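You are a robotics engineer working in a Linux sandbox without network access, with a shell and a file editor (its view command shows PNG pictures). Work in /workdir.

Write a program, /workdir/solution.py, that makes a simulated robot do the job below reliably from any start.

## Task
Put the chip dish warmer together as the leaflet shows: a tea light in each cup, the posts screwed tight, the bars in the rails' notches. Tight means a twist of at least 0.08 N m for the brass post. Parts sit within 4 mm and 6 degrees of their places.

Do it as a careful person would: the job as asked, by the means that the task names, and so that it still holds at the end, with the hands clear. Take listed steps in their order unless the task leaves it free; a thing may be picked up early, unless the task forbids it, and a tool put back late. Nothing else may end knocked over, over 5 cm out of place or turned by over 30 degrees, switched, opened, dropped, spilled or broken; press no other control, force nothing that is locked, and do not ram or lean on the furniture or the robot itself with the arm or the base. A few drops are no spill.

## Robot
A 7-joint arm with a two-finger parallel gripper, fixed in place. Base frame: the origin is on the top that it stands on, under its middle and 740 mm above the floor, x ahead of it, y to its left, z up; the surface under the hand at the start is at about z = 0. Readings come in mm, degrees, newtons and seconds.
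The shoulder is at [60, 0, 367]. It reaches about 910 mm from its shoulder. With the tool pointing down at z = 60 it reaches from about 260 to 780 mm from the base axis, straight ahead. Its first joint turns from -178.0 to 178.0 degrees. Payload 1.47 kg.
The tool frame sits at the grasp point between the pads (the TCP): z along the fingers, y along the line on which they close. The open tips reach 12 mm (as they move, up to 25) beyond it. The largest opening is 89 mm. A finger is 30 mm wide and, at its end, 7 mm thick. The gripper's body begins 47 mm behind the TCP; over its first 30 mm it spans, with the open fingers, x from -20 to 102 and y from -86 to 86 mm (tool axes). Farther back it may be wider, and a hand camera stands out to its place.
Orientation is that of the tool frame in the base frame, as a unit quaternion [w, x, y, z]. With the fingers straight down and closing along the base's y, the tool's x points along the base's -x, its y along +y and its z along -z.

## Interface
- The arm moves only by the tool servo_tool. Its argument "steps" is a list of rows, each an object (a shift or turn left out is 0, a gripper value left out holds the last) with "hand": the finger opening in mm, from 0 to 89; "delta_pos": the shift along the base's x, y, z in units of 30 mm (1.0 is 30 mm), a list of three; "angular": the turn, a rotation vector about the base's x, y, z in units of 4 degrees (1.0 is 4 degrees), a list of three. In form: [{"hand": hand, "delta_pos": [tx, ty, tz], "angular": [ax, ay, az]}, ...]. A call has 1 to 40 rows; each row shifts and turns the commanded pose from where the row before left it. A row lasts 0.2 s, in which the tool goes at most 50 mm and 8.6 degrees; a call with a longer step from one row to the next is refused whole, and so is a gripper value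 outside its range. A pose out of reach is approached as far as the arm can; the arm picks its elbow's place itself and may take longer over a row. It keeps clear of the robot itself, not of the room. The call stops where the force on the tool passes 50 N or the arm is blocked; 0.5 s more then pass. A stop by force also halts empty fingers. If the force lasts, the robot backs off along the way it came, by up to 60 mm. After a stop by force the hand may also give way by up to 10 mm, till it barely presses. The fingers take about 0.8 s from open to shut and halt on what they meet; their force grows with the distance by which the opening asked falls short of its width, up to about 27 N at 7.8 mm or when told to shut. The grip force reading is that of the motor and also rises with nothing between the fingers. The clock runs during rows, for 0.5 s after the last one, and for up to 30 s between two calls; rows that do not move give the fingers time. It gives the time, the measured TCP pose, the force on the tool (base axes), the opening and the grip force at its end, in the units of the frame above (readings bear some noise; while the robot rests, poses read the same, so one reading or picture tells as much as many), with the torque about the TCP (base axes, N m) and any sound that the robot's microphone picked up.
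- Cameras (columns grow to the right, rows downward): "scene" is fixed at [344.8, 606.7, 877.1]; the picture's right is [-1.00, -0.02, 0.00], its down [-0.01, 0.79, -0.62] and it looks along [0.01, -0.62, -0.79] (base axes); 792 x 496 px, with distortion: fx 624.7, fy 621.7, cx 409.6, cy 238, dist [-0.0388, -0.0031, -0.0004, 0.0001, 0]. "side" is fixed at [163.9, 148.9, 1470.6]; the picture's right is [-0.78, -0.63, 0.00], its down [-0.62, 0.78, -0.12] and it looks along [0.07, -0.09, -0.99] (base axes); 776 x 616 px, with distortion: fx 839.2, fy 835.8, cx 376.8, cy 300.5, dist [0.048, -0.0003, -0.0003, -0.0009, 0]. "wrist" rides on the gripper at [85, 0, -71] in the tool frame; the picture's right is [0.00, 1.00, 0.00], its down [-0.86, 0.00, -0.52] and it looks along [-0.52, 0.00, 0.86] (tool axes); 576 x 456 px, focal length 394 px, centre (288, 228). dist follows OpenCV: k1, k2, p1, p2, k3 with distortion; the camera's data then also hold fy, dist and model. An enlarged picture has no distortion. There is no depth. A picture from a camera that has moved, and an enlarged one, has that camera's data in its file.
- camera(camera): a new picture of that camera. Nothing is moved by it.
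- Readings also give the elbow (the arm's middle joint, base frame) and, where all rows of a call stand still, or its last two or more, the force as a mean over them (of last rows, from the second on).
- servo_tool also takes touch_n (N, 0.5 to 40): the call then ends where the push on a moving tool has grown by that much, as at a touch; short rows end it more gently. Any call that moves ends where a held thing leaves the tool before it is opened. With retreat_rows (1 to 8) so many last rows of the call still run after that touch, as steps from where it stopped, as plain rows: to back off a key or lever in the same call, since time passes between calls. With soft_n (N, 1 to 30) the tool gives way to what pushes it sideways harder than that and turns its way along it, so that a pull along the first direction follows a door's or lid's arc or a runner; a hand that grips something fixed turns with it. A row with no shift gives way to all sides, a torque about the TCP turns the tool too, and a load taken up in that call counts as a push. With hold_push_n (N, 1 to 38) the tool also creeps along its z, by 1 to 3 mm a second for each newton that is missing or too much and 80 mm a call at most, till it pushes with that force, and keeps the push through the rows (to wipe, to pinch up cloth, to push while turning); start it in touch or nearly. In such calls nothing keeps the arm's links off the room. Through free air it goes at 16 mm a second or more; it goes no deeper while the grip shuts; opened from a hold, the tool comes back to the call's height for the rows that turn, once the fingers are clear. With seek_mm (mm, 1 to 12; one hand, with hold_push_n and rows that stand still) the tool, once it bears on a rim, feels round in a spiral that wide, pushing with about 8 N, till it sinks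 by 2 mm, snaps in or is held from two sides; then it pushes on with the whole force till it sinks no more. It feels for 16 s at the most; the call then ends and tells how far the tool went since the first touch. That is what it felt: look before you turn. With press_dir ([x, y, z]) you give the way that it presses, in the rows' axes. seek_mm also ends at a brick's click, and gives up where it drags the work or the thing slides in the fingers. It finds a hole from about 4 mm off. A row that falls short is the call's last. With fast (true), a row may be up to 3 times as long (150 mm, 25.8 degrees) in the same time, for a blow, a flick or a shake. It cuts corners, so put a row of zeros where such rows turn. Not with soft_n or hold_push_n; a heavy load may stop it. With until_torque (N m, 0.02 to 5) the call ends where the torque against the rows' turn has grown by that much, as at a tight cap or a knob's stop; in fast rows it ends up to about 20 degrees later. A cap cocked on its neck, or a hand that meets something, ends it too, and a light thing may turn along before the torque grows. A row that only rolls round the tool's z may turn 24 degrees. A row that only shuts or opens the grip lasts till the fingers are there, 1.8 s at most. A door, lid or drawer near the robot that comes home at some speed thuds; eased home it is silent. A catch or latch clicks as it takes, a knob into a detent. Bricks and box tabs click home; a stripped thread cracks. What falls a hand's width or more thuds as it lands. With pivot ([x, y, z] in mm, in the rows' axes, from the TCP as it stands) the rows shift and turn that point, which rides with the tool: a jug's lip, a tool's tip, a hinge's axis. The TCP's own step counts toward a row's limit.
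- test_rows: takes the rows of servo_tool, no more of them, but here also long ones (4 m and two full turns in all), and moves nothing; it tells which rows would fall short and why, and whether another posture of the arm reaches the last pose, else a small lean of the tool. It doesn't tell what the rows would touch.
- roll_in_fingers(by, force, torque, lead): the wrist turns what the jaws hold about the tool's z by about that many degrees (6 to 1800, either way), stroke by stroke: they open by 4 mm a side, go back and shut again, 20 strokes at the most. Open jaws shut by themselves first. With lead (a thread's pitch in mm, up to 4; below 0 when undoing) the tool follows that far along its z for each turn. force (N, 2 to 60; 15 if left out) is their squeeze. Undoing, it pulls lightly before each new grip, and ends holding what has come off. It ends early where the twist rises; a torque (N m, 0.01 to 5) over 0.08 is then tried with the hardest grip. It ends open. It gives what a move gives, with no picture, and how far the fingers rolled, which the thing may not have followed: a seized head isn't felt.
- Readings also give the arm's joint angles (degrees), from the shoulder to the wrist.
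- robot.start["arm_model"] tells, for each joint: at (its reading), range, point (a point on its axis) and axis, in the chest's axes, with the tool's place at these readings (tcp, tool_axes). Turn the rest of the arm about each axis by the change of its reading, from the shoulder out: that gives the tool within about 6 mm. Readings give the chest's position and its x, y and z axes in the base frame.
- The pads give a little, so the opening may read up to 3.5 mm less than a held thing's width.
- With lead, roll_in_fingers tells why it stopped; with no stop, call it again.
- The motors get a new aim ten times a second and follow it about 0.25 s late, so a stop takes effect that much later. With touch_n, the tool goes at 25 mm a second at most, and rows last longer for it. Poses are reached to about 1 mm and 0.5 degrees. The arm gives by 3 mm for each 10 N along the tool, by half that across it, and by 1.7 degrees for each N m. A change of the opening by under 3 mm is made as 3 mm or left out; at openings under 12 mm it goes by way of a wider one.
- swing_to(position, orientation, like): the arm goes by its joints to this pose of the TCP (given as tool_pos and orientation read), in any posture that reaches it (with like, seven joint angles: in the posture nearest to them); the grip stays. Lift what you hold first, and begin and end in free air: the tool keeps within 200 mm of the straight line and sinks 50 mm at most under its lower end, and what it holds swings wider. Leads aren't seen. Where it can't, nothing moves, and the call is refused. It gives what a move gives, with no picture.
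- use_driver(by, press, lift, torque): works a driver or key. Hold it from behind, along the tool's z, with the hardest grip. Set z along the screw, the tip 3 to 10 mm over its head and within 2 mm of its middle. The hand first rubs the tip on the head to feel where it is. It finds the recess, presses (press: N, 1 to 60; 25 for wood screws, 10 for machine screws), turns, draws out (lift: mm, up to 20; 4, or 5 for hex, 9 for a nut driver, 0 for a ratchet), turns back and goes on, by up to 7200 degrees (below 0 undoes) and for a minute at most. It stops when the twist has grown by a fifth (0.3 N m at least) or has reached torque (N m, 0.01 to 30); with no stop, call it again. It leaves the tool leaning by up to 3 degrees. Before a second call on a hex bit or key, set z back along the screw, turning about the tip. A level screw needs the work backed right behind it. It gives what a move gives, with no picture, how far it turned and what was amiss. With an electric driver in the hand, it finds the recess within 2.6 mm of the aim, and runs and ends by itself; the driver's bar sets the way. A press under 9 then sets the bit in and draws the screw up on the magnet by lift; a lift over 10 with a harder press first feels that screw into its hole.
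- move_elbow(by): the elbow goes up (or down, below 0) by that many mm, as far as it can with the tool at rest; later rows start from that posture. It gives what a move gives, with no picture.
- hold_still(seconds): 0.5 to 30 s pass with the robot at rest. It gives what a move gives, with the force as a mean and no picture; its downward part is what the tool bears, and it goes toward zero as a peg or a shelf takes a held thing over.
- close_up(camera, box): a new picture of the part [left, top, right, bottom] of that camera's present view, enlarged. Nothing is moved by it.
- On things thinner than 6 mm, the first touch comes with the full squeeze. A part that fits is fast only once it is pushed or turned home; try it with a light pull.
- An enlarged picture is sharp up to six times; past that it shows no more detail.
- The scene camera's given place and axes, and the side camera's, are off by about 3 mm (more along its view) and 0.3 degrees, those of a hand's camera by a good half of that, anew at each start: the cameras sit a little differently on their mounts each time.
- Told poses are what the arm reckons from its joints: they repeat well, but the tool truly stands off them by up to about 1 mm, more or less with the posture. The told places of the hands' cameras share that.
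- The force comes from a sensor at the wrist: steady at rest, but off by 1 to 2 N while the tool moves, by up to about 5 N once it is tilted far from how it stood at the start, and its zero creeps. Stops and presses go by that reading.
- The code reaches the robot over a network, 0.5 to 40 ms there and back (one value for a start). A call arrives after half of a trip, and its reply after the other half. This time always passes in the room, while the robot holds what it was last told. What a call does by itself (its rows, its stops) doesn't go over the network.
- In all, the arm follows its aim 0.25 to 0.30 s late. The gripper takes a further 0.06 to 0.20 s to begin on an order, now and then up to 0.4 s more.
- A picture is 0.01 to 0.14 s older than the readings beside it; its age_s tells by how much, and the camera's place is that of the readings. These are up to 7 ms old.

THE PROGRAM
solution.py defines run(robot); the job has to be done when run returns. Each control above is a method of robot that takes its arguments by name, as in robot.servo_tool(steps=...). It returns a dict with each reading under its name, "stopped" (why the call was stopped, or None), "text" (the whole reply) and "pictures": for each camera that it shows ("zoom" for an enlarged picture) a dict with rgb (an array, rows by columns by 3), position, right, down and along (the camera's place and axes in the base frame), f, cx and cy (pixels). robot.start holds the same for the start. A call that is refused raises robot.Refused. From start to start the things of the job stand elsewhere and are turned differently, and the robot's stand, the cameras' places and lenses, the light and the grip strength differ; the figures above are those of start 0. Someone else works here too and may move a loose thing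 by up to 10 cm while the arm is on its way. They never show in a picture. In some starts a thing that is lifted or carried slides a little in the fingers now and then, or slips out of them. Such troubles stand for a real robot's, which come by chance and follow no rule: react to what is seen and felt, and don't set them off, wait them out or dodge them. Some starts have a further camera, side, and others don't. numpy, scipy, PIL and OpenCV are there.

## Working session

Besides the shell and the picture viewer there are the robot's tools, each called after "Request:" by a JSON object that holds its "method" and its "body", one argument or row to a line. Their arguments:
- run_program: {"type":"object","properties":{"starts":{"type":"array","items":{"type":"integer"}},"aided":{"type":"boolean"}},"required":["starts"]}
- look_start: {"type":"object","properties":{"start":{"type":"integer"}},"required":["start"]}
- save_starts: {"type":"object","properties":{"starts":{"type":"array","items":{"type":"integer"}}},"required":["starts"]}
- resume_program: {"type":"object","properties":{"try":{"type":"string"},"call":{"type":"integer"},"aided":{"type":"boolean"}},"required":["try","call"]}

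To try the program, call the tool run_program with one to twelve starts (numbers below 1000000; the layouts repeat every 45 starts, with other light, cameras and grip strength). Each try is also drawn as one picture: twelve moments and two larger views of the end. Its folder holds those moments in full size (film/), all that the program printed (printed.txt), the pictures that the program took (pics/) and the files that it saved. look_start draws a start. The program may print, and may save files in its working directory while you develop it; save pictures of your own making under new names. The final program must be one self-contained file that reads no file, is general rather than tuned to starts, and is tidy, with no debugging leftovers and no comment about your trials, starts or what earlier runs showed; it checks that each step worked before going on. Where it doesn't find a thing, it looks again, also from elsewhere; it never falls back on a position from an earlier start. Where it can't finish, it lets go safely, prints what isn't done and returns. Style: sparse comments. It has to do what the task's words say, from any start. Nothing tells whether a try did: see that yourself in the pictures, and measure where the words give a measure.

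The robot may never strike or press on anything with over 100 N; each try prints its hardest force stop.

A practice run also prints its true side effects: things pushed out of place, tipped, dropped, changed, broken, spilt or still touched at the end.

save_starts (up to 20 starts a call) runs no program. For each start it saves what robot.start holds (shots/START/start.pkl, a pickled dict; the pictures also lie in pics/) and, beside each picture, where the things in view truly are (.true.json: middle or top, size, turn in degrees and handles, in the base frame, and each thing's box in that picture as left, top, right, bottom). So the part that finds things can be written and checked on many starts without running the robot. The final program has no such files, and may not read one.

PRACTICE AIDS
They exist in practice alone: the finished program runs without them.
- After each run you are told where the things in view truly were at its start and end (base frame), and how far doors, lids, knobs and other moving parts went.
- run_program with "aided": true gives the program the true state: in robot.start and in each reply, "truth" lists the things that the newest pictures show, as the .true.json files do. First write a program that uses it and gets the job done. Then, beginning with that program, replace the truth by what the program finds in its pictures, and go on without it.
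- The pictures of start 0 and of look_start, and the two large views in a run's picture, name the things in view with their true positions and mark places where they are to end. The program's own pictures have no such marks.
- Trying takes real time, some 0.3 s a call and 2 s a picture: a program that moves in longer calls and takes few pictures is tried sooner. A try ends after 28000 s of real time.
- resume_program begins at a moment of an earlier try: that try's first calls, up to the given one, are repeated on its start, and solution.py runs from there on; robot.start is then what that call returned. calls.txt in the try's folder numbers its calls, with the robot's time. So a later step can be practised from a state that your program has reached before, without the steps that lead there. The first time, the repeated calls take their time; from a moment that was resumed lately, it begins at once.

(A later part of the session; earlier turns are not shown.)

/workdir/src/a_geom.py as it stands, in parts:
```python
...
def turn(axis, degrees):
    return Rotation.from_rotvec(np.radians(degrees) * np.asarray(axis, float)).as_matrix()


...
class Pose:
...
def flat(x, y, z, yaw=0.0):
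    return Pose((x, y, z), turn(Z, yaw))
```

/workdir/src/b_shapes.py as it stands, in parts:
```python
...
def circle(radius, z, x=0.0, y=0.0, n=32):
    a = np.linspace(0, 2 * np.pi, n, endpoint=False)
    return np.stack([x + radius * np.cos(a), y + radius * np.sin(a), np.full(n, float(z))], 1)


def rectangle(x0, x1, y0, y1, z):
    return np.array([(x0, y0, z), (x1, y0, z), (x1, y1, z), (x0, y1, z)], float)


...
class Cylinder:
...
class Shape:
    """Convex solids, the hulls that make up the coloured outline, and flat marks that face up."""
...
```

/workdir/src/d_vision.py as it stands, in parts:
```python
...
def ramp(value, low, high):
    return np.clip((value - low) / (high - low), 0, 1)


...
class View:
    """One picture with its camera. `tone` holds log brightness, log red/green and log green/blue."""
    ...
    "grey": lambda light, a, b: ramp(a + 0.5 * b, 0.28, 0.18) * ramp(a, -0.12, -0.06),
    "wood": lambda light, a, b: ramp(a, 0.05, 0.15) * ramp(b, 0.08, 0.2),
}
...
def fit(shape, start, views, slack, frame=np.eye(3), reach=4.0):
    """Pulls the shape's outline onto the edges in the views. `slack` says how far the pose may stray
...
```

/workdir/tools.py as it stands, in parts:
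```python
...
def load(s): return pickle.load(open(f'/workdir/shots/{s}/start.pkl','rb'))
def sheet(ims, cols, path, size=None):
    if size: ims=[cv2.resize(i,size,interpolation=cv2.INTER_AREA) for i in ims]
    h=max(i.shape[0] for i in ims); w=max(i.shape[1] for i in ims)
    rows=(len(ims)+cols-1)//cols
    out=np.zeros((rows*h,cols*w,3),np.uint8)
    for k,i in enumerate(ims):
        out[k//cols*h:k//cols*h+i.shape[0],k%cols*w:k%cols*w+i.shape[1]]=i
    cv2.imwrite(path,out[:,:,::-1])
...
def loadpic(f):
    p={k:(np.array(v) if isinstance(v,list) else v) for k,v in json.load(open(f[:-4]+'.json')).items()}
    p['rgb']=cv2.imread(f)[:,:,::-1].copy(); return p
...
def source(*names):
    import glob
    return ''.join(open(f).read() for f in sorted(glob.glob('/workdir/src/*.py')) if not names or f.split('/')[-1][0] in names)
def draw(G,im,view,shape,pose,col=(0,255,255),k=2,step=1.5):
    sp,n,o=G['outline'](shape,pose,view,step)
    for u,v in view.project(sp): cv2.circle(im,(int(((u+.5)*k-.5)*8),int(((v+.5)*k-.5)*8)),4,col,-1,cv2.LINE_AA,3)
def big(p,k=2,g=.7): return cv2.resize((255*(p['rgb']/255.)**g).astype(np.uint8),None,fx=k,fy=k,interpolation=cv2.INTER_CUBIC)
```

View /workdir/v/a.png

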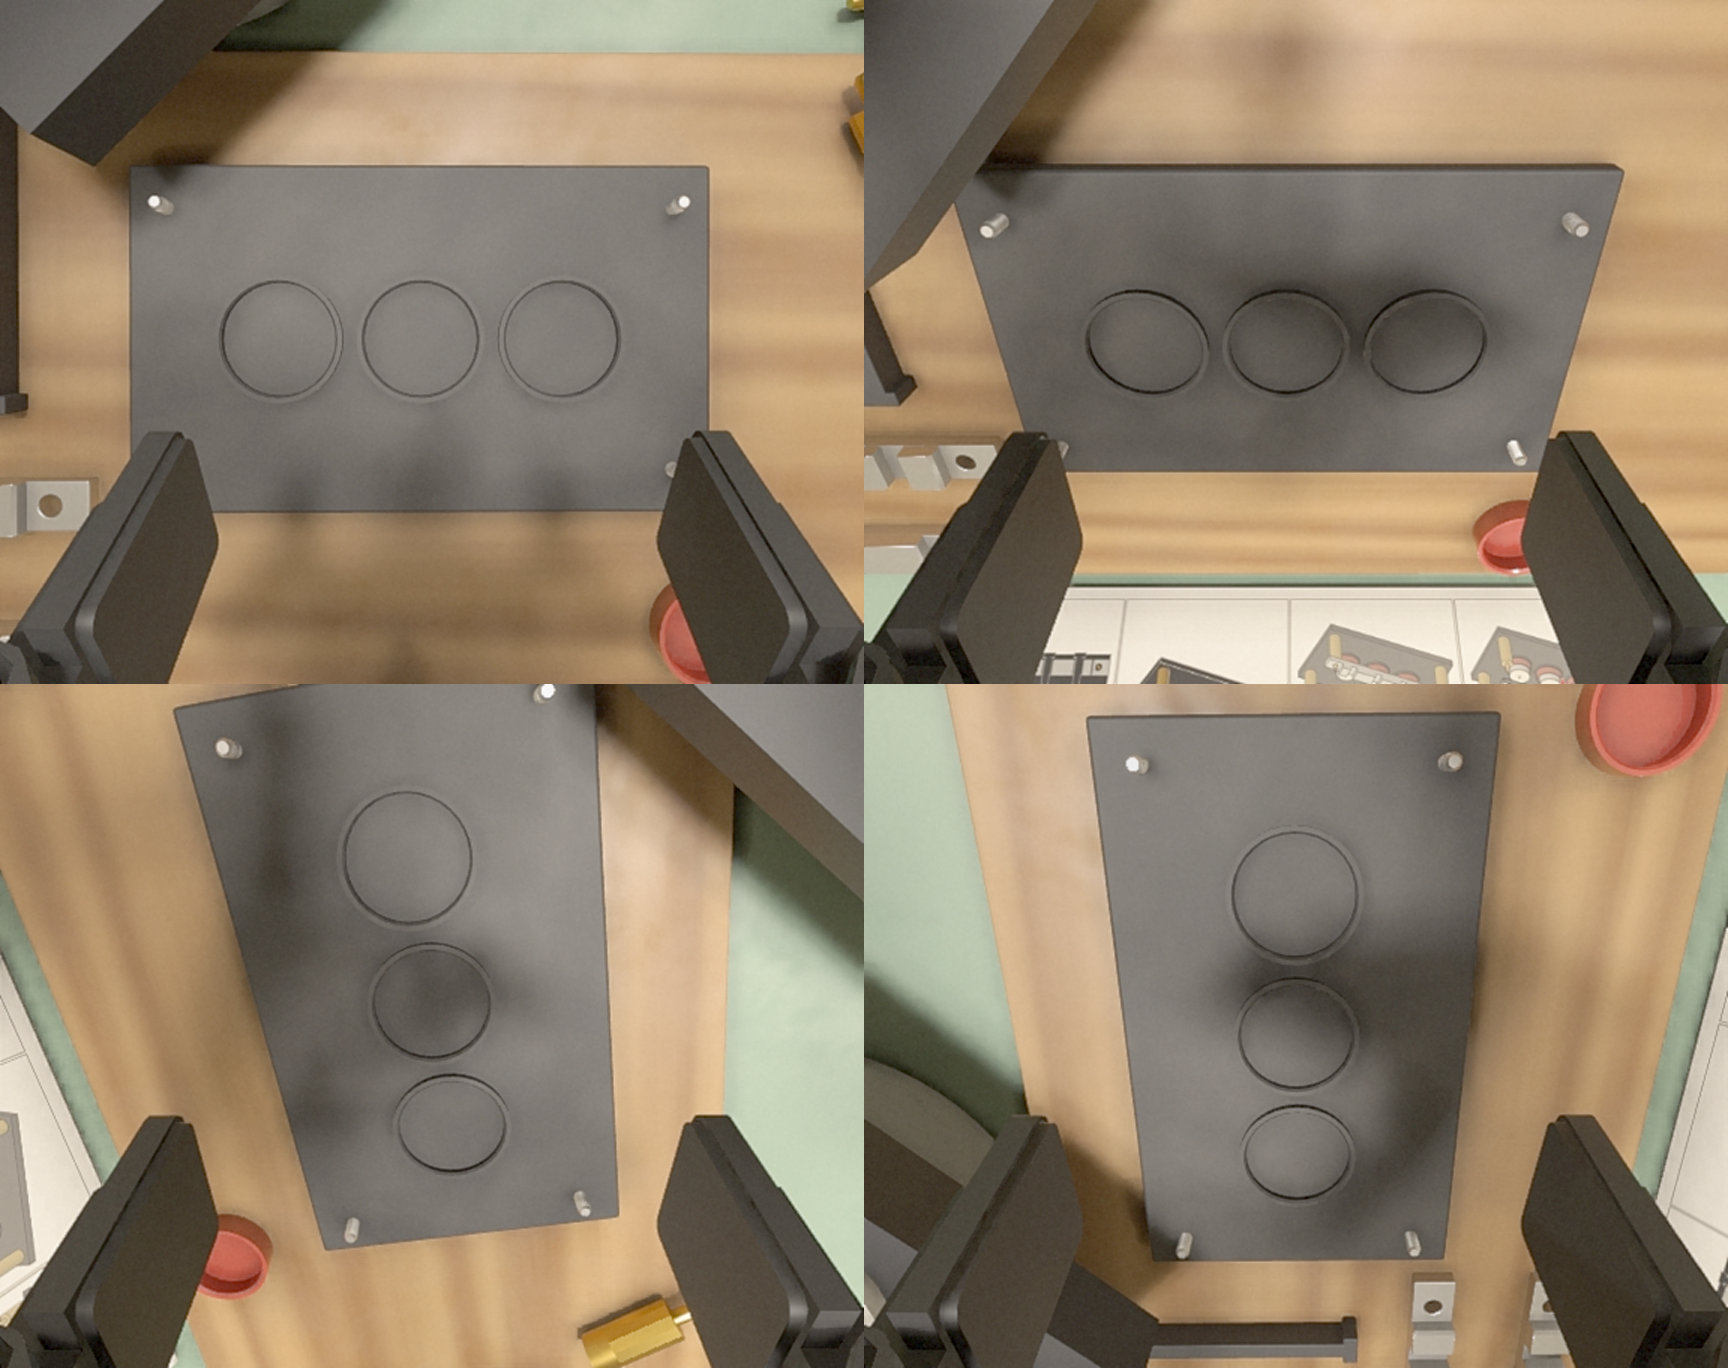

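```bash
cd /workdir && cat > t3.py <<'E'
from tools import *
exec(source('a'))
from scipy.optimize import least_squares
L=lambda n: loadpic('runs/008_start0/pics/%s.png'%n)
P={3:(L('003_wrist'),0,0),5:(L('005_wrist'),864,0),8:(L('008_wrist'),0,684),10:(L('010_wrist'),864,684)}
obs=[(3,'c',-1,1,130,168),(3,'c',1,1,709,167),(3,'s',-1,1,153,201),(3,'s',1,1,684,201),(3,'r',-1,0,281,339),(3,'r',0,0,420.5,338.5),(3,'r',1,0,560,338),
(5,'s',-1,1,986,232),(5,'s',1,1,1581,230),(5,'s',1,-1,1519,459),(5,'c',1,1,1623,171),
(8,'s',-1,-1,222,746),(8,'s',-1,1,547,691),(8,'s',1,-1,350,1235),(8,'s',1,1,585,1209),(8,'c',-1,-1,174,709),(8,'c',1,-1,326,1250),(8,'c',1,1,619,1216),
(10,'s',1,1,1132,764),(10,'s',1,-1,1455,760),(10,'s',-1,1,1181,1251),(10,'s',-1,-1,1415,1249),(10,'c',1,1,1087,717),(10,'c',1,-1,1500,712),(10,'c',-1,1,1153,1260),(10,'c',-1,-1,1443,1258)]
def res(x):
    px,py,yaw,cu,cv,cz,su,sv,sz,ru=x[:10]; F=flat(px,py,0,yaw); r=[]
    for k,t,a,b,u,v in obs:
        p,ox,oy=P[k]; R=np.column_stack([p['right'],p['down'],p['along']]); 
        c=p['position']+R@x[10:13]; R=R@Rotation.from_rotvec(np.radians(x[13:16])).as_matrix()
        W=F({'c':(a*cu,b*cv,cz),'s':(a*su,b*sv,sz),'r':(a*ru,0,cz+3)}[t]); d=(W-c)@R
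        r+=[p['f']*d[0]/d[2]+288-(u-ox+.5)/1.5,p['f']*d[1]/d[2]+228-(v-oy+.5)/1.5]
    return np.r_[np.array(r)/.5,x[10:13]/2,x[13:16]/.2,(su-108)/.1]
s=least_squares(res,[261,-92,45,125,75,24,108,57,38,60,0,0,0,0,0,0]); print(s.x.round(2)); print(np.sqrt(np.diag(np.linalg.inv(s.jac.T@s.jac))).round(2)); print((s.fun/2).round(1))
E
python3 t3.py; cat runs/009_start21/printed.txt | cut -c1-250
```

```text
[ 2.6169e+02 -9.1780e+01  4.4860e+01  1.2398e+02  7.3810e+01  2.3050e+01
  1.0800e+02  5.6170e+01  3.4790e+01  5.9210e+01 -8.4000e-01  6.8000e-01
  3.6000e-01 -3.5000e-01 -3.0000e-02  2.7000e-01]
[0.08 0.07 0.18 0.22 0.16 0.4  0.1  0.11 0.35 0.25 0.47 0.38 0.42 0.07
 0.1  0.17]
[-0.6 -1.1 -0.6 -0.4  0.8  0.3 -0.8  0.3 -0.6 -0.  -0.5  0.2 -0.6  0.3
  0.9 -1.1 -0.1 -0.4  0.7  0.8  0.4  0.5  0.2  0.9  0.2 -1.1  0.2  1.4
  0.4  0.6 -0.5  0.1  0.2 -0.5 -0.6 -0.   0.4 -0.3 -0.2  0.2  0.8  0.3
 -0.3  0.3 -0.1 -0.3 -0.1  0.2  0.9 -0.2 -0.3 -0.5 -0.2  0.2  0.1 -0.9
 -0.1  0.7  0. ]
[400  20 250] t 1.2 [399.9, 19.2, 249.9] F [0.0, -0.1, -0.2] T [0.02, 0.01, 0.0] w 88.8 0.1 [100.5, 70.6, -111.3, 143.8, 61.7, 86.2, 133.9] None []
[400  20 250] t 4.2 [400.0, 21.2, 249.8] F [-0.1, -0.1, -0.1] T [0.01, -0.02, 0.0] w 88.8 0.0 [109.2, 52.5, -112.9, 145.3, 50.5, 71.3, 43.0] None []
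still t 4.9 [400.0, 21.1, 249.6] F [-0.2, -0.1, 0.0] T [0.02, -0.02, 0.0] w 88.8 0.1 [109.2, 52.5, -112.9, 145.3, 50.6, 71.3, 43.1] None ['mean force:[-0.12, -0.02, -0.09]']
still t 5.7 [400.0, 21.1, 249.7] F [-0.2, 0.0, -0.2] T [0.0, -0.03, 0.0] w 88.8 0.1 [109.2, 52.5, -112.9, 145.3, 50.6, 71.3, 43.1] None ['mean force:[-0.09, 0.0, -0.09]']
still t 6.9 [400.0, 21.1, 249.7] F [-0.1, 0.0, -0.1] T [0.0, -0.01, 0.0] w 88.8 0.1 [109.2, 52.5, -112.9, 145.3, 50.6, 71.3, 43.1] None ['mean force:[-0.1, -0.03, -0.08]']
rel [0.5, 0, 0] t 7.6 [400.0, 21.1, 249.7] F [0.0, -0.2, -0.2] T [0.03, 0.0, 0.0] w 88.8 0.0 [109.2, 52.5, -112.9, 145.3, 50.6, 71.3, 43.1] None []
rel [0.5, 0, 0] t 8.4 [401.2, 20.8, 249.4] F [0.1, 0.1, -0.2] T [-0.02, 0.02, 0.0] w 88.8 0.1 [109.0, 52.3, -112.7, 145.1, 50.6, 71.3, 43.1] None []
rel [0, 0.3, 0] t 9.2 [401.2, 20.8, 249.4] F [0.0, 0.1, 0.1] T [-0.01, -0.01, 0.0] w 88.8 0.1 [109.0, 52.3, -112.7, 145.1, 50.6, 71.3, 43.1] None []
rel [0, 0, -0.4] t 9.9 [401.2, 20.8, 249.4] F [0.0, 0.0, 0.0] T [-0.01, 0.0, 0.0] w 88.8 0.2 [109.0, 52.3, -112.7, 145.1, 50.6, 71.3, 43.1] None []
rel [-2, 0, 0] t 10.7 [398.8, 21.4, 249.5] F [-0.2, 0.2, -0.2] T [-0.03, -0.03, 0.0] w 88.8 0.0 [109.4, 52.6, -113.1, 145.5, 50.6, 71.4, 43.1] None []
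rel [0, 0, -20] t 11.4 [399.2, 21.3, 229.2] F [-0.3, 0.2, 0.2] T [-0.04, -0.05, 0.01] w 88.8 0.0 [108.7, 52.0, -109.5, 147.1, 53.3, 68.0, 42.2] None []
rel [0, 0, -20] t 12.2 [399.3, 21.5, 209.5] F [0.3, -0.1, 0.2] T [0.02, 0.04, 0.01] w 88.8 0.2 [107.2, 51.0, -105.6, 148.2, 55.9, 64.9, 41.4] None []
[400 -40  60] t 13.8 [399.9, -39.7, 59.7] F [0.3, 0.2, 0.1] T [-0.03, 0.03, 0.01] w 88.8 0.1 [67.5, 42.4, -62.0, 146.7, 76.9, 37.9, -15.4] None []
grip t 14.5 [399.7, -39.7, 59.8] F [0.2, -0.1, 0.1] T [0.01, 0.03, 0.01] w 88.8 0.0 [67.7, 42.4, -62.0, 146.8, 77.0, 37.8, -15.4] None ['mean force:[-0.02, 0.0, -0.03]']
[400 -40  30] t 15.5 [398.2, -41.1, 36.0] F [1.0, 0.2, 1.7] T [-0.13, 0.02, 0.06] w 88.8 0.2 [64.0, 46.5, -57.0, 144.8, 82.8, 37.8, -18.7] stopped in row 1: the force on the tool passed its limit at 50 N (the readings are from after the stop); the co
rel [0, 0, -16] t 16.6 [397.8, -41.0, 35.8] F [0.0, 0.8, 1.3] T [-0.05, -0.01, 0.0] w 88.8 0.1 [64.1, 46.6, -56.9, 144.9, 82.5, 37.7, -18.4] stopped in row 3: the force on the tool changed by as much as was asked; the commanded pose now lies on the r
hold t 17.6 [397.8, -41.3, 35.9] F [0.0, 0.6, 0.9] T [-0.06, 0.01, 0.0] w 88.8 0.0 [64.0, 46.6, -56.9, 144.9, 82.5, 37.7, -18.4] None ['mean force:[0.13, 0.65, 1.11]', 'stops so far:1, the hardest at 50 N']
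grip t 19.5 [400.3, -39.5, 49.4] F [-0.1, -0.2, -0.3] T [0.03, -0.01, 0.0] w 60.0 0.0 [65.7, 44.1, -59.6, 145.9, 79.9, 37.8, -17.1] None ['mean force:[-0.07, -0.12, -0.26]', 'stops so far:1, the hardest at 50 N']
[400 -40  42] t 20.4 [399.2, -41.2, 44.2] F [-1.2, 0.1, 6.1] T [-0.14, 0.21, -0.08] w 60.8 2.6 [64.9, 45.1, -58.5, 145.4, 80.3, 37.6, -17.4] None ['stops so far:1, the hardest at 50 N']
rel [0, 0, -16] t 21.3 [399.7, -40.7, 44.8] F [-0.1, 0.5, 3.3] T [-0.07, 0.07, -0.03] w 60.4 0.3 [64.9, 44.9, -58.5, 145.4, 80.3, 37.5, -17.6] stopped in row 2: the force on the tool changed by as much as was asked; the commanded pose now lies on the
hold t 22.3 [399.8, -40.8, 44.7] F [-0.5, 0.9, 3.6] T [-0.08, 0.1, -0.03] w 60.4 0.9 [65.0, 45.0, -58.5, 145.4, 80.1, 37.5, -17.2] None ['mean force:[-0.46, 0.79, 3.6]', 'stops so far:1, the hardest at 50 N']
grip t 24.0 [396.1, -43.6, 50.1] F [-5.1, -5.3, 1.8] T [-0.12, 0.13, 0.04] w 47.6 3.9 [65.8, 43.9, -59.7, 146.5, 79.3, 37.3, -16.6] None ['mean force:[-3.6, -3.55, 1.21]', 'stops so far:1, the hardest at 50 N']
[400 -40  42] t 25.4 [397.7, -42.6, 46.2] F [-11.7, -5.4, 18.3] T [-0.5, 0.56, -0.05] w 50.4 9.0 [65.2, 44.7, -58.9, 145.6, 79.0, 37.5, -15.8] None ['stops so far:1, the hardest at 50 N']
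rel [0, 0, -16] t 26.3 [396.4, -43.8, 46.8] F [-2.4, -1.3, 1.7] T [-0.07, 0.03, 0.02] w 47.2 1.0 [65.2, 44.5, -59.0, 145.8, 78.7, 37.3, -15.5] stopped in row 2: the force on the tool changed by as much as was asked; the commanded pose now lies on the
hold t 27.3 [396.4, -43.8, 46.8] F [-2.5, -1.3, 1.6] T [-0.09, 0.02, 0.02] w 47.2 1.4 [65.2, 44.5, -59.0, 145.8, 78.6, 37.3, -15.5] None ['mean force:[-2.32, -1.29, 1.8]', 'stops so far:1, the hardest at 50 N']
grip t 29.2 [394.4, -44.6, 48.7] F [-10.3, -7.5, 2.7] T [-0.17, 0.23, 0.02] w 40.8 6.5 [65.2, 43.8, -59.4, 146.3, 78.3, 37.4, -16.5] None ['mean force:[-8.97, -6.67, 1.48]', 'stops so far:1, the hardest at 50 N']
[400 -40  42] t 30.6 [396.1, -43.6, 47.0] F [-18.9, -8.7, 19.9] T [-0.49, 0.72, -0.11] w 43.6 12.2 [65.2, 44.3, -58.9, 145.9, 78.2, 37.1, -15.2] None ['stops so far:1, the hardest at 50 N']
rel [0, 0, -16] t 31.6 [394.5, -45.0, 47.5] F [-3.3, -2.5, 2.4] T [-0.06, 0.0, 0.02] w 39.2 2.2 [65.2, 44.1, -59.0, 146.1, 77.8, 36.9, -15.0] stopped in row 3: the force on the tool changed by as much as was asked; the commanded pose now lies on the 
hold t 32.6 [394.5, -45.0, 47.5] F [-3.2, -2.4, 2.1] T [-0.08, 0.03, 0.03] w 39.2 2.2 [65.2, 44.1, -59.0, 146.1, 77.7, 36.9, -15.0] None ['mean force:[-3.11, -2.41, 2.25]', 'stops so far:1, the hardest at 50 N']
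grip t 34.5 [394.7, -44.2, 49.2] F [-10.4, -6.8, 2.2] T [-0.17, 0.2, 0.03] w 25.2 6.5 [64.9, 43.3, -59.1, 146.3, 78.0, 36.9, -15.9] None ['mean force:[-9.97, -7.08, 1.58]', 'stops so far:1, the hardest at 50 N']
[400 -40  42] t 35.8 [395.9, -43.4, 48.4] F [-21.8, -6.6, 28.3] T [-0.46, 0.73, -0.09] w 27.2 11.7 [65.1, 43.5, -58.8, 146.1, 77.5, 36.6, -15.2] None ['stops so far:1, the hardest at 50 N']
rel [0, 0, -16] t 36.9 [394.2, -44.7, 48.9] F [-2.7, -2.2, 1.5] T [-0.03, 0.02, 0.01] w 23.2 1.8 [65.0, 43.3, -58.9, 146.3, 77.1, 36.5, -15.0] stopped in row 3: the force on the tool changed by as much as was asked; the commanded pose now lies on the
hold t 37.9 [394.2, -44.6, 48.9] F [-2.8, -2.1, 1.7] T [-0.06, 0.01, 0.02] w 23.2 1.9 [65.0, 43.3, -58.9, 146.3, 77.1, 36.4, -15.0] None ['mean force:[-2.65, -2.09, 1.58]', 'stops so far:1, the hardest at 50 N']
grip t 40.5 [395.4, -43.7, 49.2] F [-1.1, -1.2, 0.2] T [0.0, 0.03, 0.01] w 9.6 0.7 [64.8, 42.7, -58.6, 146.4, 77.6, 36.0, -15.9] stopped in row 1: the held thing left the tool; the commanded pose is now the measured one ['mean force:[-10.09, -7.23, 2
[400 -40  42] t 42.0 [396.0, -43.4, 49.0] F [-12.6, 0.1, 23.8] T [-0.32, 0.22, -0.05] w 12.0 0.1 [64.0, 42.3, -58.3, 146.4, 78.2, 36.0, -16.7] None ['stops so far:1, the hardest at 50 N']
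rel [0, 0, -16] t 42.9 [394.0, -45.0, 49.2] F [-4.5, -5.5, 0.9] T [-0.1, 0.06, 0.05] w 5.6 11.2 [64.5, 42.5, -58.5, 146.6, 77.1, 35.6, -15.3] stopped in row 2: the force on the tool changed by as much as was asked; the commanded pose now lies on the 
hold t 43.9 [395.5, -43.7, 49.4] F [-2.4, -3.3, 0.2] T [-0.08, 0.05, 0.03] w 10.0 2.3 [64.3, 42.2, -58.2, 146.6, 78.0, 35.3, -15.7] None ['mean force:[-2.77, -3.05, 0.75]', 'stops so far:1, the hardest at 50 N']
grip t 50.8 [396.3, -43.2, 49.4] F [-10.0, -7.0, 3.5] T [-0.12, 0.22, 0.08] w 5.6 10.4 [64.1, 42.3, -58.2, 146.2, 77.0, 35.7, -15.6] None ['mean force:[-10.02, -6.77, 3.38]', 'stops so far:1, the hardest at 50 N']
[400 -40  42] t 51.6 [396.4, -43.3, 49.0] F [-20.1, -6.9, 27.0] T [-0.2, 0.36, 0.13] w 5.6 10.7 [63.7, 42.1, -57.9, 146.3, 77.4, 35.5, -16.1] None ['stops so far:1, the hardest at 50 N']
rel [0, 0, -16] t 52.6 [396.4, -43.3, 49.1] F [-1.0, -0.7, 0.8] T [-0.08, 0.01, 0.04] w 5.6 10.4 [63.7, 41.9, -57.8, 146.3, 77.2, 35.3, -16.1] stopped in row 3: the force on the tool changed by as much as was asked; the commanded pose now lies on the
hold t 53.6 [396.4, -43.3, 49.1] F [-0.7, -0.5, 0.6] T [-0.06, 0.0, 0.03] w 5.6 10.1 [63.7, 41.9, -57.8, 146.3, 77.3, 35.3, -16.2] None ['mean force:[-0.84, -0.69, 0.65]', 'stops so far:1, the hardest at 50 N']
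[400 -40 140] t 55.5 [403.9, -36.6, 140.5] F [-0.1, 0.2, -0.2] T [-0.02, -0.01, 0.0] w 40.0 0.0 [87.5, 34.0, -87.3, 150.4, 55.8, 42.7, -1.2] None ['stops so far:1, the hardest at 50 N']
[424. 170. 130.] t 57.1 [423.8, 170.5, 129.9] F [-0.1, 0.2, -0.2] T [-0.02, -0.03, 0.0] w 40.0 0.0 [103.3, 41.8, -75.6, 138.6, 60.3, 47.8, 27.8] None ['stops so far:1, the hardest at 50 N']
[424. 170.  60.] t 60.5 [423.6, 169.0, 59.6] F [0.0, 0.0, 0.0] T [0.0, 0.0, 0.0] w 40.0 0.0 [91.3, 47.2, -59.4, 136.0, 72.5, 41.4, 20.4] None ['stops so far:1, the hardest at 50 N']
grip t 61.6 [423.9, 169.3, 59.7] F [0.3, 0.9, 0.6] T [0.03, -0.05, 0.0] w 22.0 23.0 [90.9, 47.2, -59.4, 135.7, 72.1, 42.0, 20.5] None ['mean force:[0.11, 0.44, 0.14]', 'stops so far:1, the hardest at 50 N']
[424. 170. 110.] t 62.6 [424.0, 170.4, 110.1] F [0.3, 0.1, -1.8] T [-0.02, 0.04, 0.0] w 22.0 23.1 [99.2, 42.2, -70.3, 138.1, 62.8, 45.4, 25.8] None ['stops so far:1, the hardest at 50 N']
[379.7 -54.5 110. ] t 64.3 [378.9, -55.3, 110.3] F [0.0, 0.1, -1.9] T [-0.01, 0.0, 0.0] w 22.0 22.6 [80.8, 34.1, -79.8, 153.6, 62.8, 37.9, -8.7] None ['stops so far:1, the hardest at 50 N']
[379.7 -54.5  90. ] t 65.1 [381.0, -54.0, 89.5] F [0.0, 0.1, -1.8] T [-0.02, -0.01, 0.0] w 22.0 23.0 [73.7, 35.3, -71.4, 152.2, 68.6, 36.2, -13.1] None ['stops so far:1, the hardest at 50 N']
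[379.7 -54.5  90. ] t 65.9 [379.3, -54.7, 90.6] F [-0.2, 0.0, -1.6] T [0.0, -0.03, 0.0] w 22.0 23.3 [74.1, 35.1, -71.9, 152.5, 68.4, 36.1, -13.1] None ['stops so far:1, the hardest at 50 N']
rel [0, 0, -20] t 70.2 [379.2, -54.0, 73.6] F [0.0, 0.2, 0.0] T [-0.01, 0.03, 0.0] w 22.0 23.2 [69.1, 36.7, -65.7, 151.3, 73.0, 34.9, -16.2] stopped in row 19: the force on the tool changed by as much as was asked; the commanded pose now lies on the 
seek t 87.5 [376.4, -52.4, 73.3] F [-1.3, -1.6, 5.1] T [-0.07, 0.05, 0.01] w 22.0 23.0 [68.2, 34.2, -64.1, 152.1, 71.1, 32.1, -13.4] None ['mean force:[-0.3, -0.01, 4.44]', 'the tool went since the first touch:[-2.8, 1.7, -0.1]', 'stops so far:1, the
time: 87.5
tool_pos: [376.4, -52.4, 73.3]
orientation: [0.002, 0.92, -0.392, 0.0]
wrist_force: [-1.3, -1.6, 5.1]
mean force: [-0.3, -0.01, 4.44]
wrist_torque: [-0.07, 0.05, 0.01]
gripper_width: 22.0
grip_force: 23.0
joint angles: [68.2, 34.2, -64.1, 152.1, 71.1, 32.1, -13.4]
elbow: [172.0, 152.9, 596.9]
joints allow a turn about the tool's z of: [190.0, -260.0]
the tool went since the first touch: [-2.8, 1.7, -0.1]
chest position: [0.1, 0.1, 367.0]
chest axes: [[1.0, 0.0, 0.0001], [0.0, 1.0, 0.0], [-0.0001, 0.0, 1.0]]
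stops so far: 1, the hardest at 50 N
```

```bash
cd /workdir
cat > src/c_parts.py <<'E'


NOTCHES = (-75.0, -25.0, 25.0, 75.0)
RINGS = (-60.0, 0.0, 60.0)
STUD_X, STUD_Y, STUD_HEIGHT = 108.0, 56.0, 12.0
STUDS = [(i * STUD_X, j * STUD_Y) for i in (1, -1) for j in (-1, 1)]
TEETH = [(-98, -80.8), (-69.2, -30.8), (-19.2, 19.2), (30.8, 69.2), (80.8, 98)]

CUP = Shape("cup", "red", [Cylinder(23, -7, 7)], marks=[circle(21.1, 7)])
LIGHT = Shape("tea light", "grey", [Cylinder(19, -9.5, 9.5)], hulls=[circle(18.8, 9.5)])
POST = Shape("post", "brass", [Cylinder(11.2, -32.5, 17.5), Cylinder(4, 17.5, 32.5, chamfer=2, taper=4)])
RAIL = Shape("rail", "grey", [Box(-125, 125, -11, 11, -8, 0)] + [Box(a, b, -11, 11, 0, 8) for a, b in TEETH],
             hulls=[rectangle(a + 1.3, b - 1.3, -11, 11, 8) for a, b in TEETH]
             + [rectangle(a, b, -11, 11, 0) for a, b in [(-125, -98), (98, 125)] + [(x - 5.8, x + 5.8) for x in NOTCHES]],
             marks=[circle(5, 0, x) for x in (-STUD_X, STUD_X)])
BAR = Shape("bar", "dark", [Box(-69, 69, -5, 5, -8, 8), Box(-77, -69, -9, 9, -8, 8), Box(69, 77, -9, 9, -8, 8)])
PLATE = Shape("plate", "dark",
              [Box(-125, 125, -75, 75, -14, 0)] + [Cylinder(3, 0, STUD_HEIGHT, x, y) for x, y in STUDS],
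              hulls=[Box(-125, 125, -75, 75, -14, 0).corners], marks=[circle(25, 3, x) for x in RINGS])
E
python3 - <<'E'
import re
s=open('/workdir/src/d_vision.py').read()
s=s.replace('''    "wood": lambda''','''    "dark": lambda light, a, b: ramp(light, 5.1, 4.7) * np.maximum(ramp(a + 0.5 * b, 0.35, 0.2), ramp(light, 3.9, 3.5)),
    "wood": lambda''')
open('/workdir/src/d_vision.py','w').write(s)
E
cat > t4.py <<'E'
from tools import *
G={}; exec(source('a','b','c','d'),G); globals().update(G)
import time
L=lambda n: loadpic('runs/008_start0/pics/%s.png'%n)
def lying(x,y,z,h): return Pose((x,y,z),turn(Z,h)@turn(Y,90))
tests=[(PLATE,flat(263,-90,24,46),['003_wrist','005_wrist']),(POST,lying(346,114,21,170),['013_wrist','016_wrist']),(CUP,flat(513,55,17),['023_wrist','026_wrist']),
(LIGHT,flat(436,100,20),['029_wrist','032_wrist']),(RAIL,flat(122,-334,18,45),['042_wrist','045_wrist']),(BAR,flat(99,-191,18,135),['049_wrist','052_wrist'])]
ims=[]
for sh,p0,ns in tests:
    ps=[L(n) for n in ns]; vs=[View(p) for p in ps]; t=time.time()
    p,sc=fit(sh,p0,vs,[5,5,5,5,5,5]); print(sh.name,p.p.round(2),p.gap(p0),round(sc,2),round(time.time()-t,2))
    for q,v in zip(ps,vs):
        im=big(q,1,.7); draw(G,im,v,sh,p,k=1,step=2); ims.append(im)
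sheet(ims,4,'v/a.png')
E
python3 t4.py
```

```text
plate [260.9  -89.63  21.68] (np.float64(3.1572333286604066), 1.0592021520499255) 0.37 0.02
post [344.59 115.41  19.53] (np.float64(2.470349863019417), 8.77500446366055) 0.45 0.01
cup [510.76  55.87  16.8 ] (np.float64(2.4081879304600102), 3.1457677374542174) 0.44 0.01
tea light [434.33 102.03  17.8 ] (np.float64(3.4247608036960018), 1.3679114392904483) 0.5 0.01
rail [ 121.77 -332.37   16.88] (np.float64(1.9851718999360721), 1.4444977787390227) 0.43 0.05
bar [ 100.52 -190.11   15.34] (np.float64(3.1913208979592715), 2.532429603408981) 0.34 0.02
```

View /workdir/v/a.png

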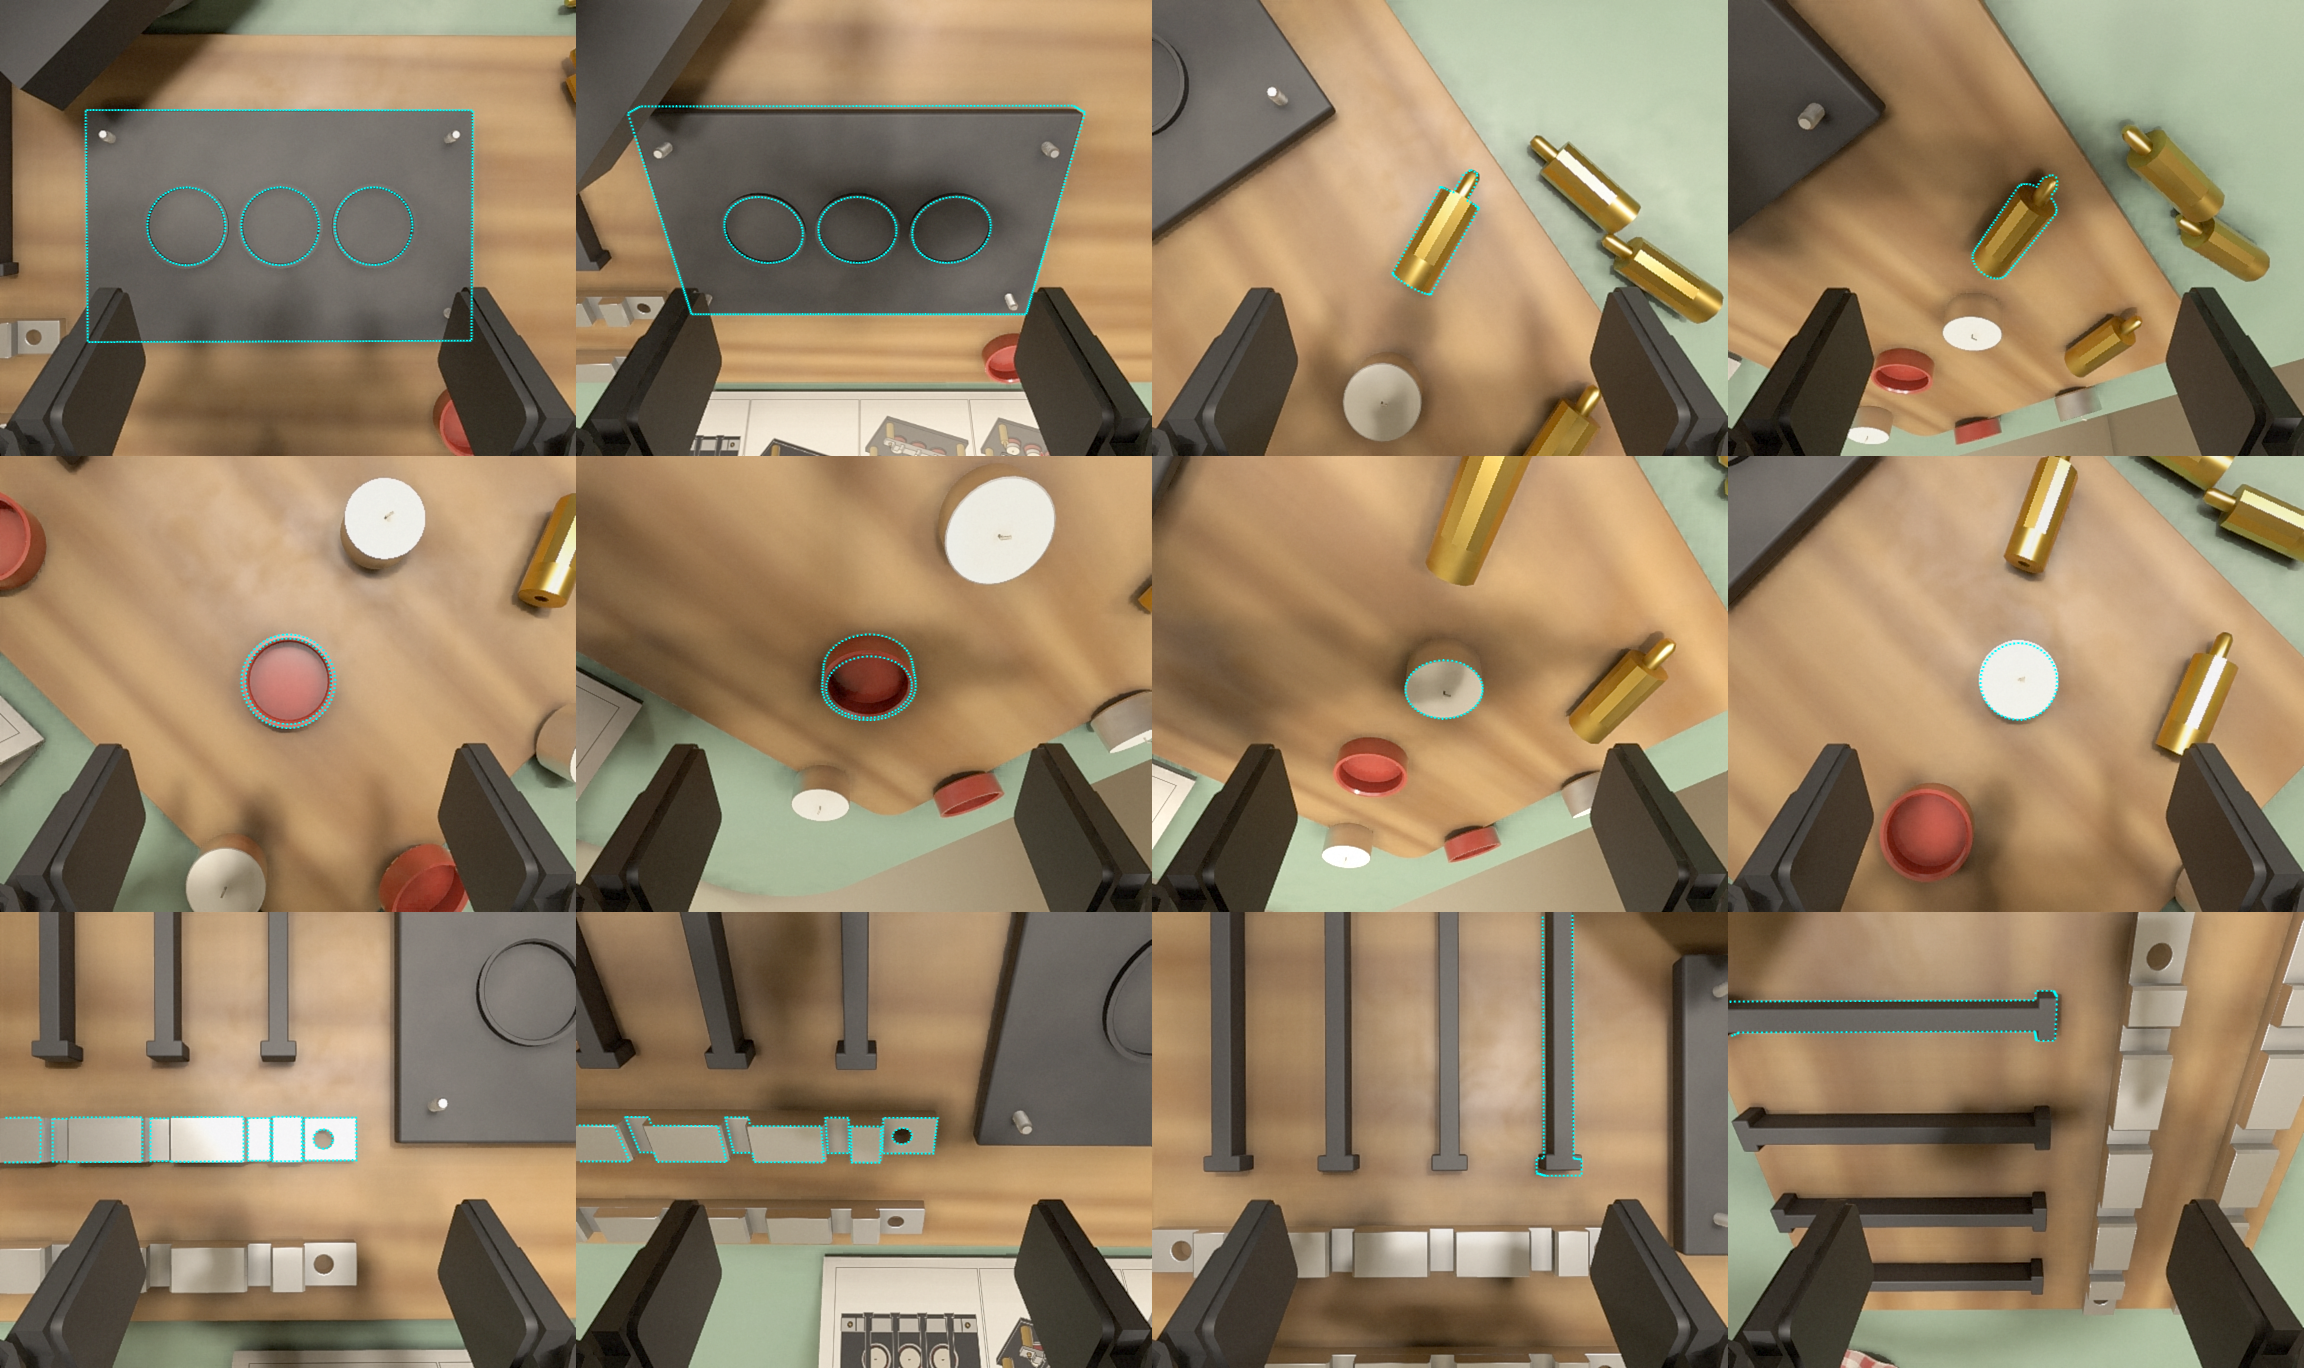

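```bash
cd /workdir && cat > t5.py <<'E'
from tools import *
G={}; exec(source('a','b','c','d'),G); globals().update(G)
def tool(r):
    w,x,y,z=r['orientation']; return Pose(r['tool_pos'],Rotation.from_quat([x,y,z,w]).as_matrix())
S=[load(s) for s in range(50)]
med=np.median([s['pictures']['wrist']['rgb'] for s in S],0).astype(np.uint8)
r=S[0]; p=dict(r['pictures']['wrist']); p['rgb']=med; v=View(p)
w=88.8/2
F=Shape('f','dark',[Box(-15,15,w+2,w+7,-25,12),Box(-14,14,w,w+2,-24,11),Box(-15,15,-w-7,-w-2,-25,12),Box(-14,14,-w-2,-w,-24,11)])
im=big(p,5,.6); draw(G,im,v,F,tool(r),k=5,step=.5)
sheet([im[1350:,:900],im[1350:,-900:]],2,'v/a.png')
E
python3 t5.py
```

```text
(no output)
```

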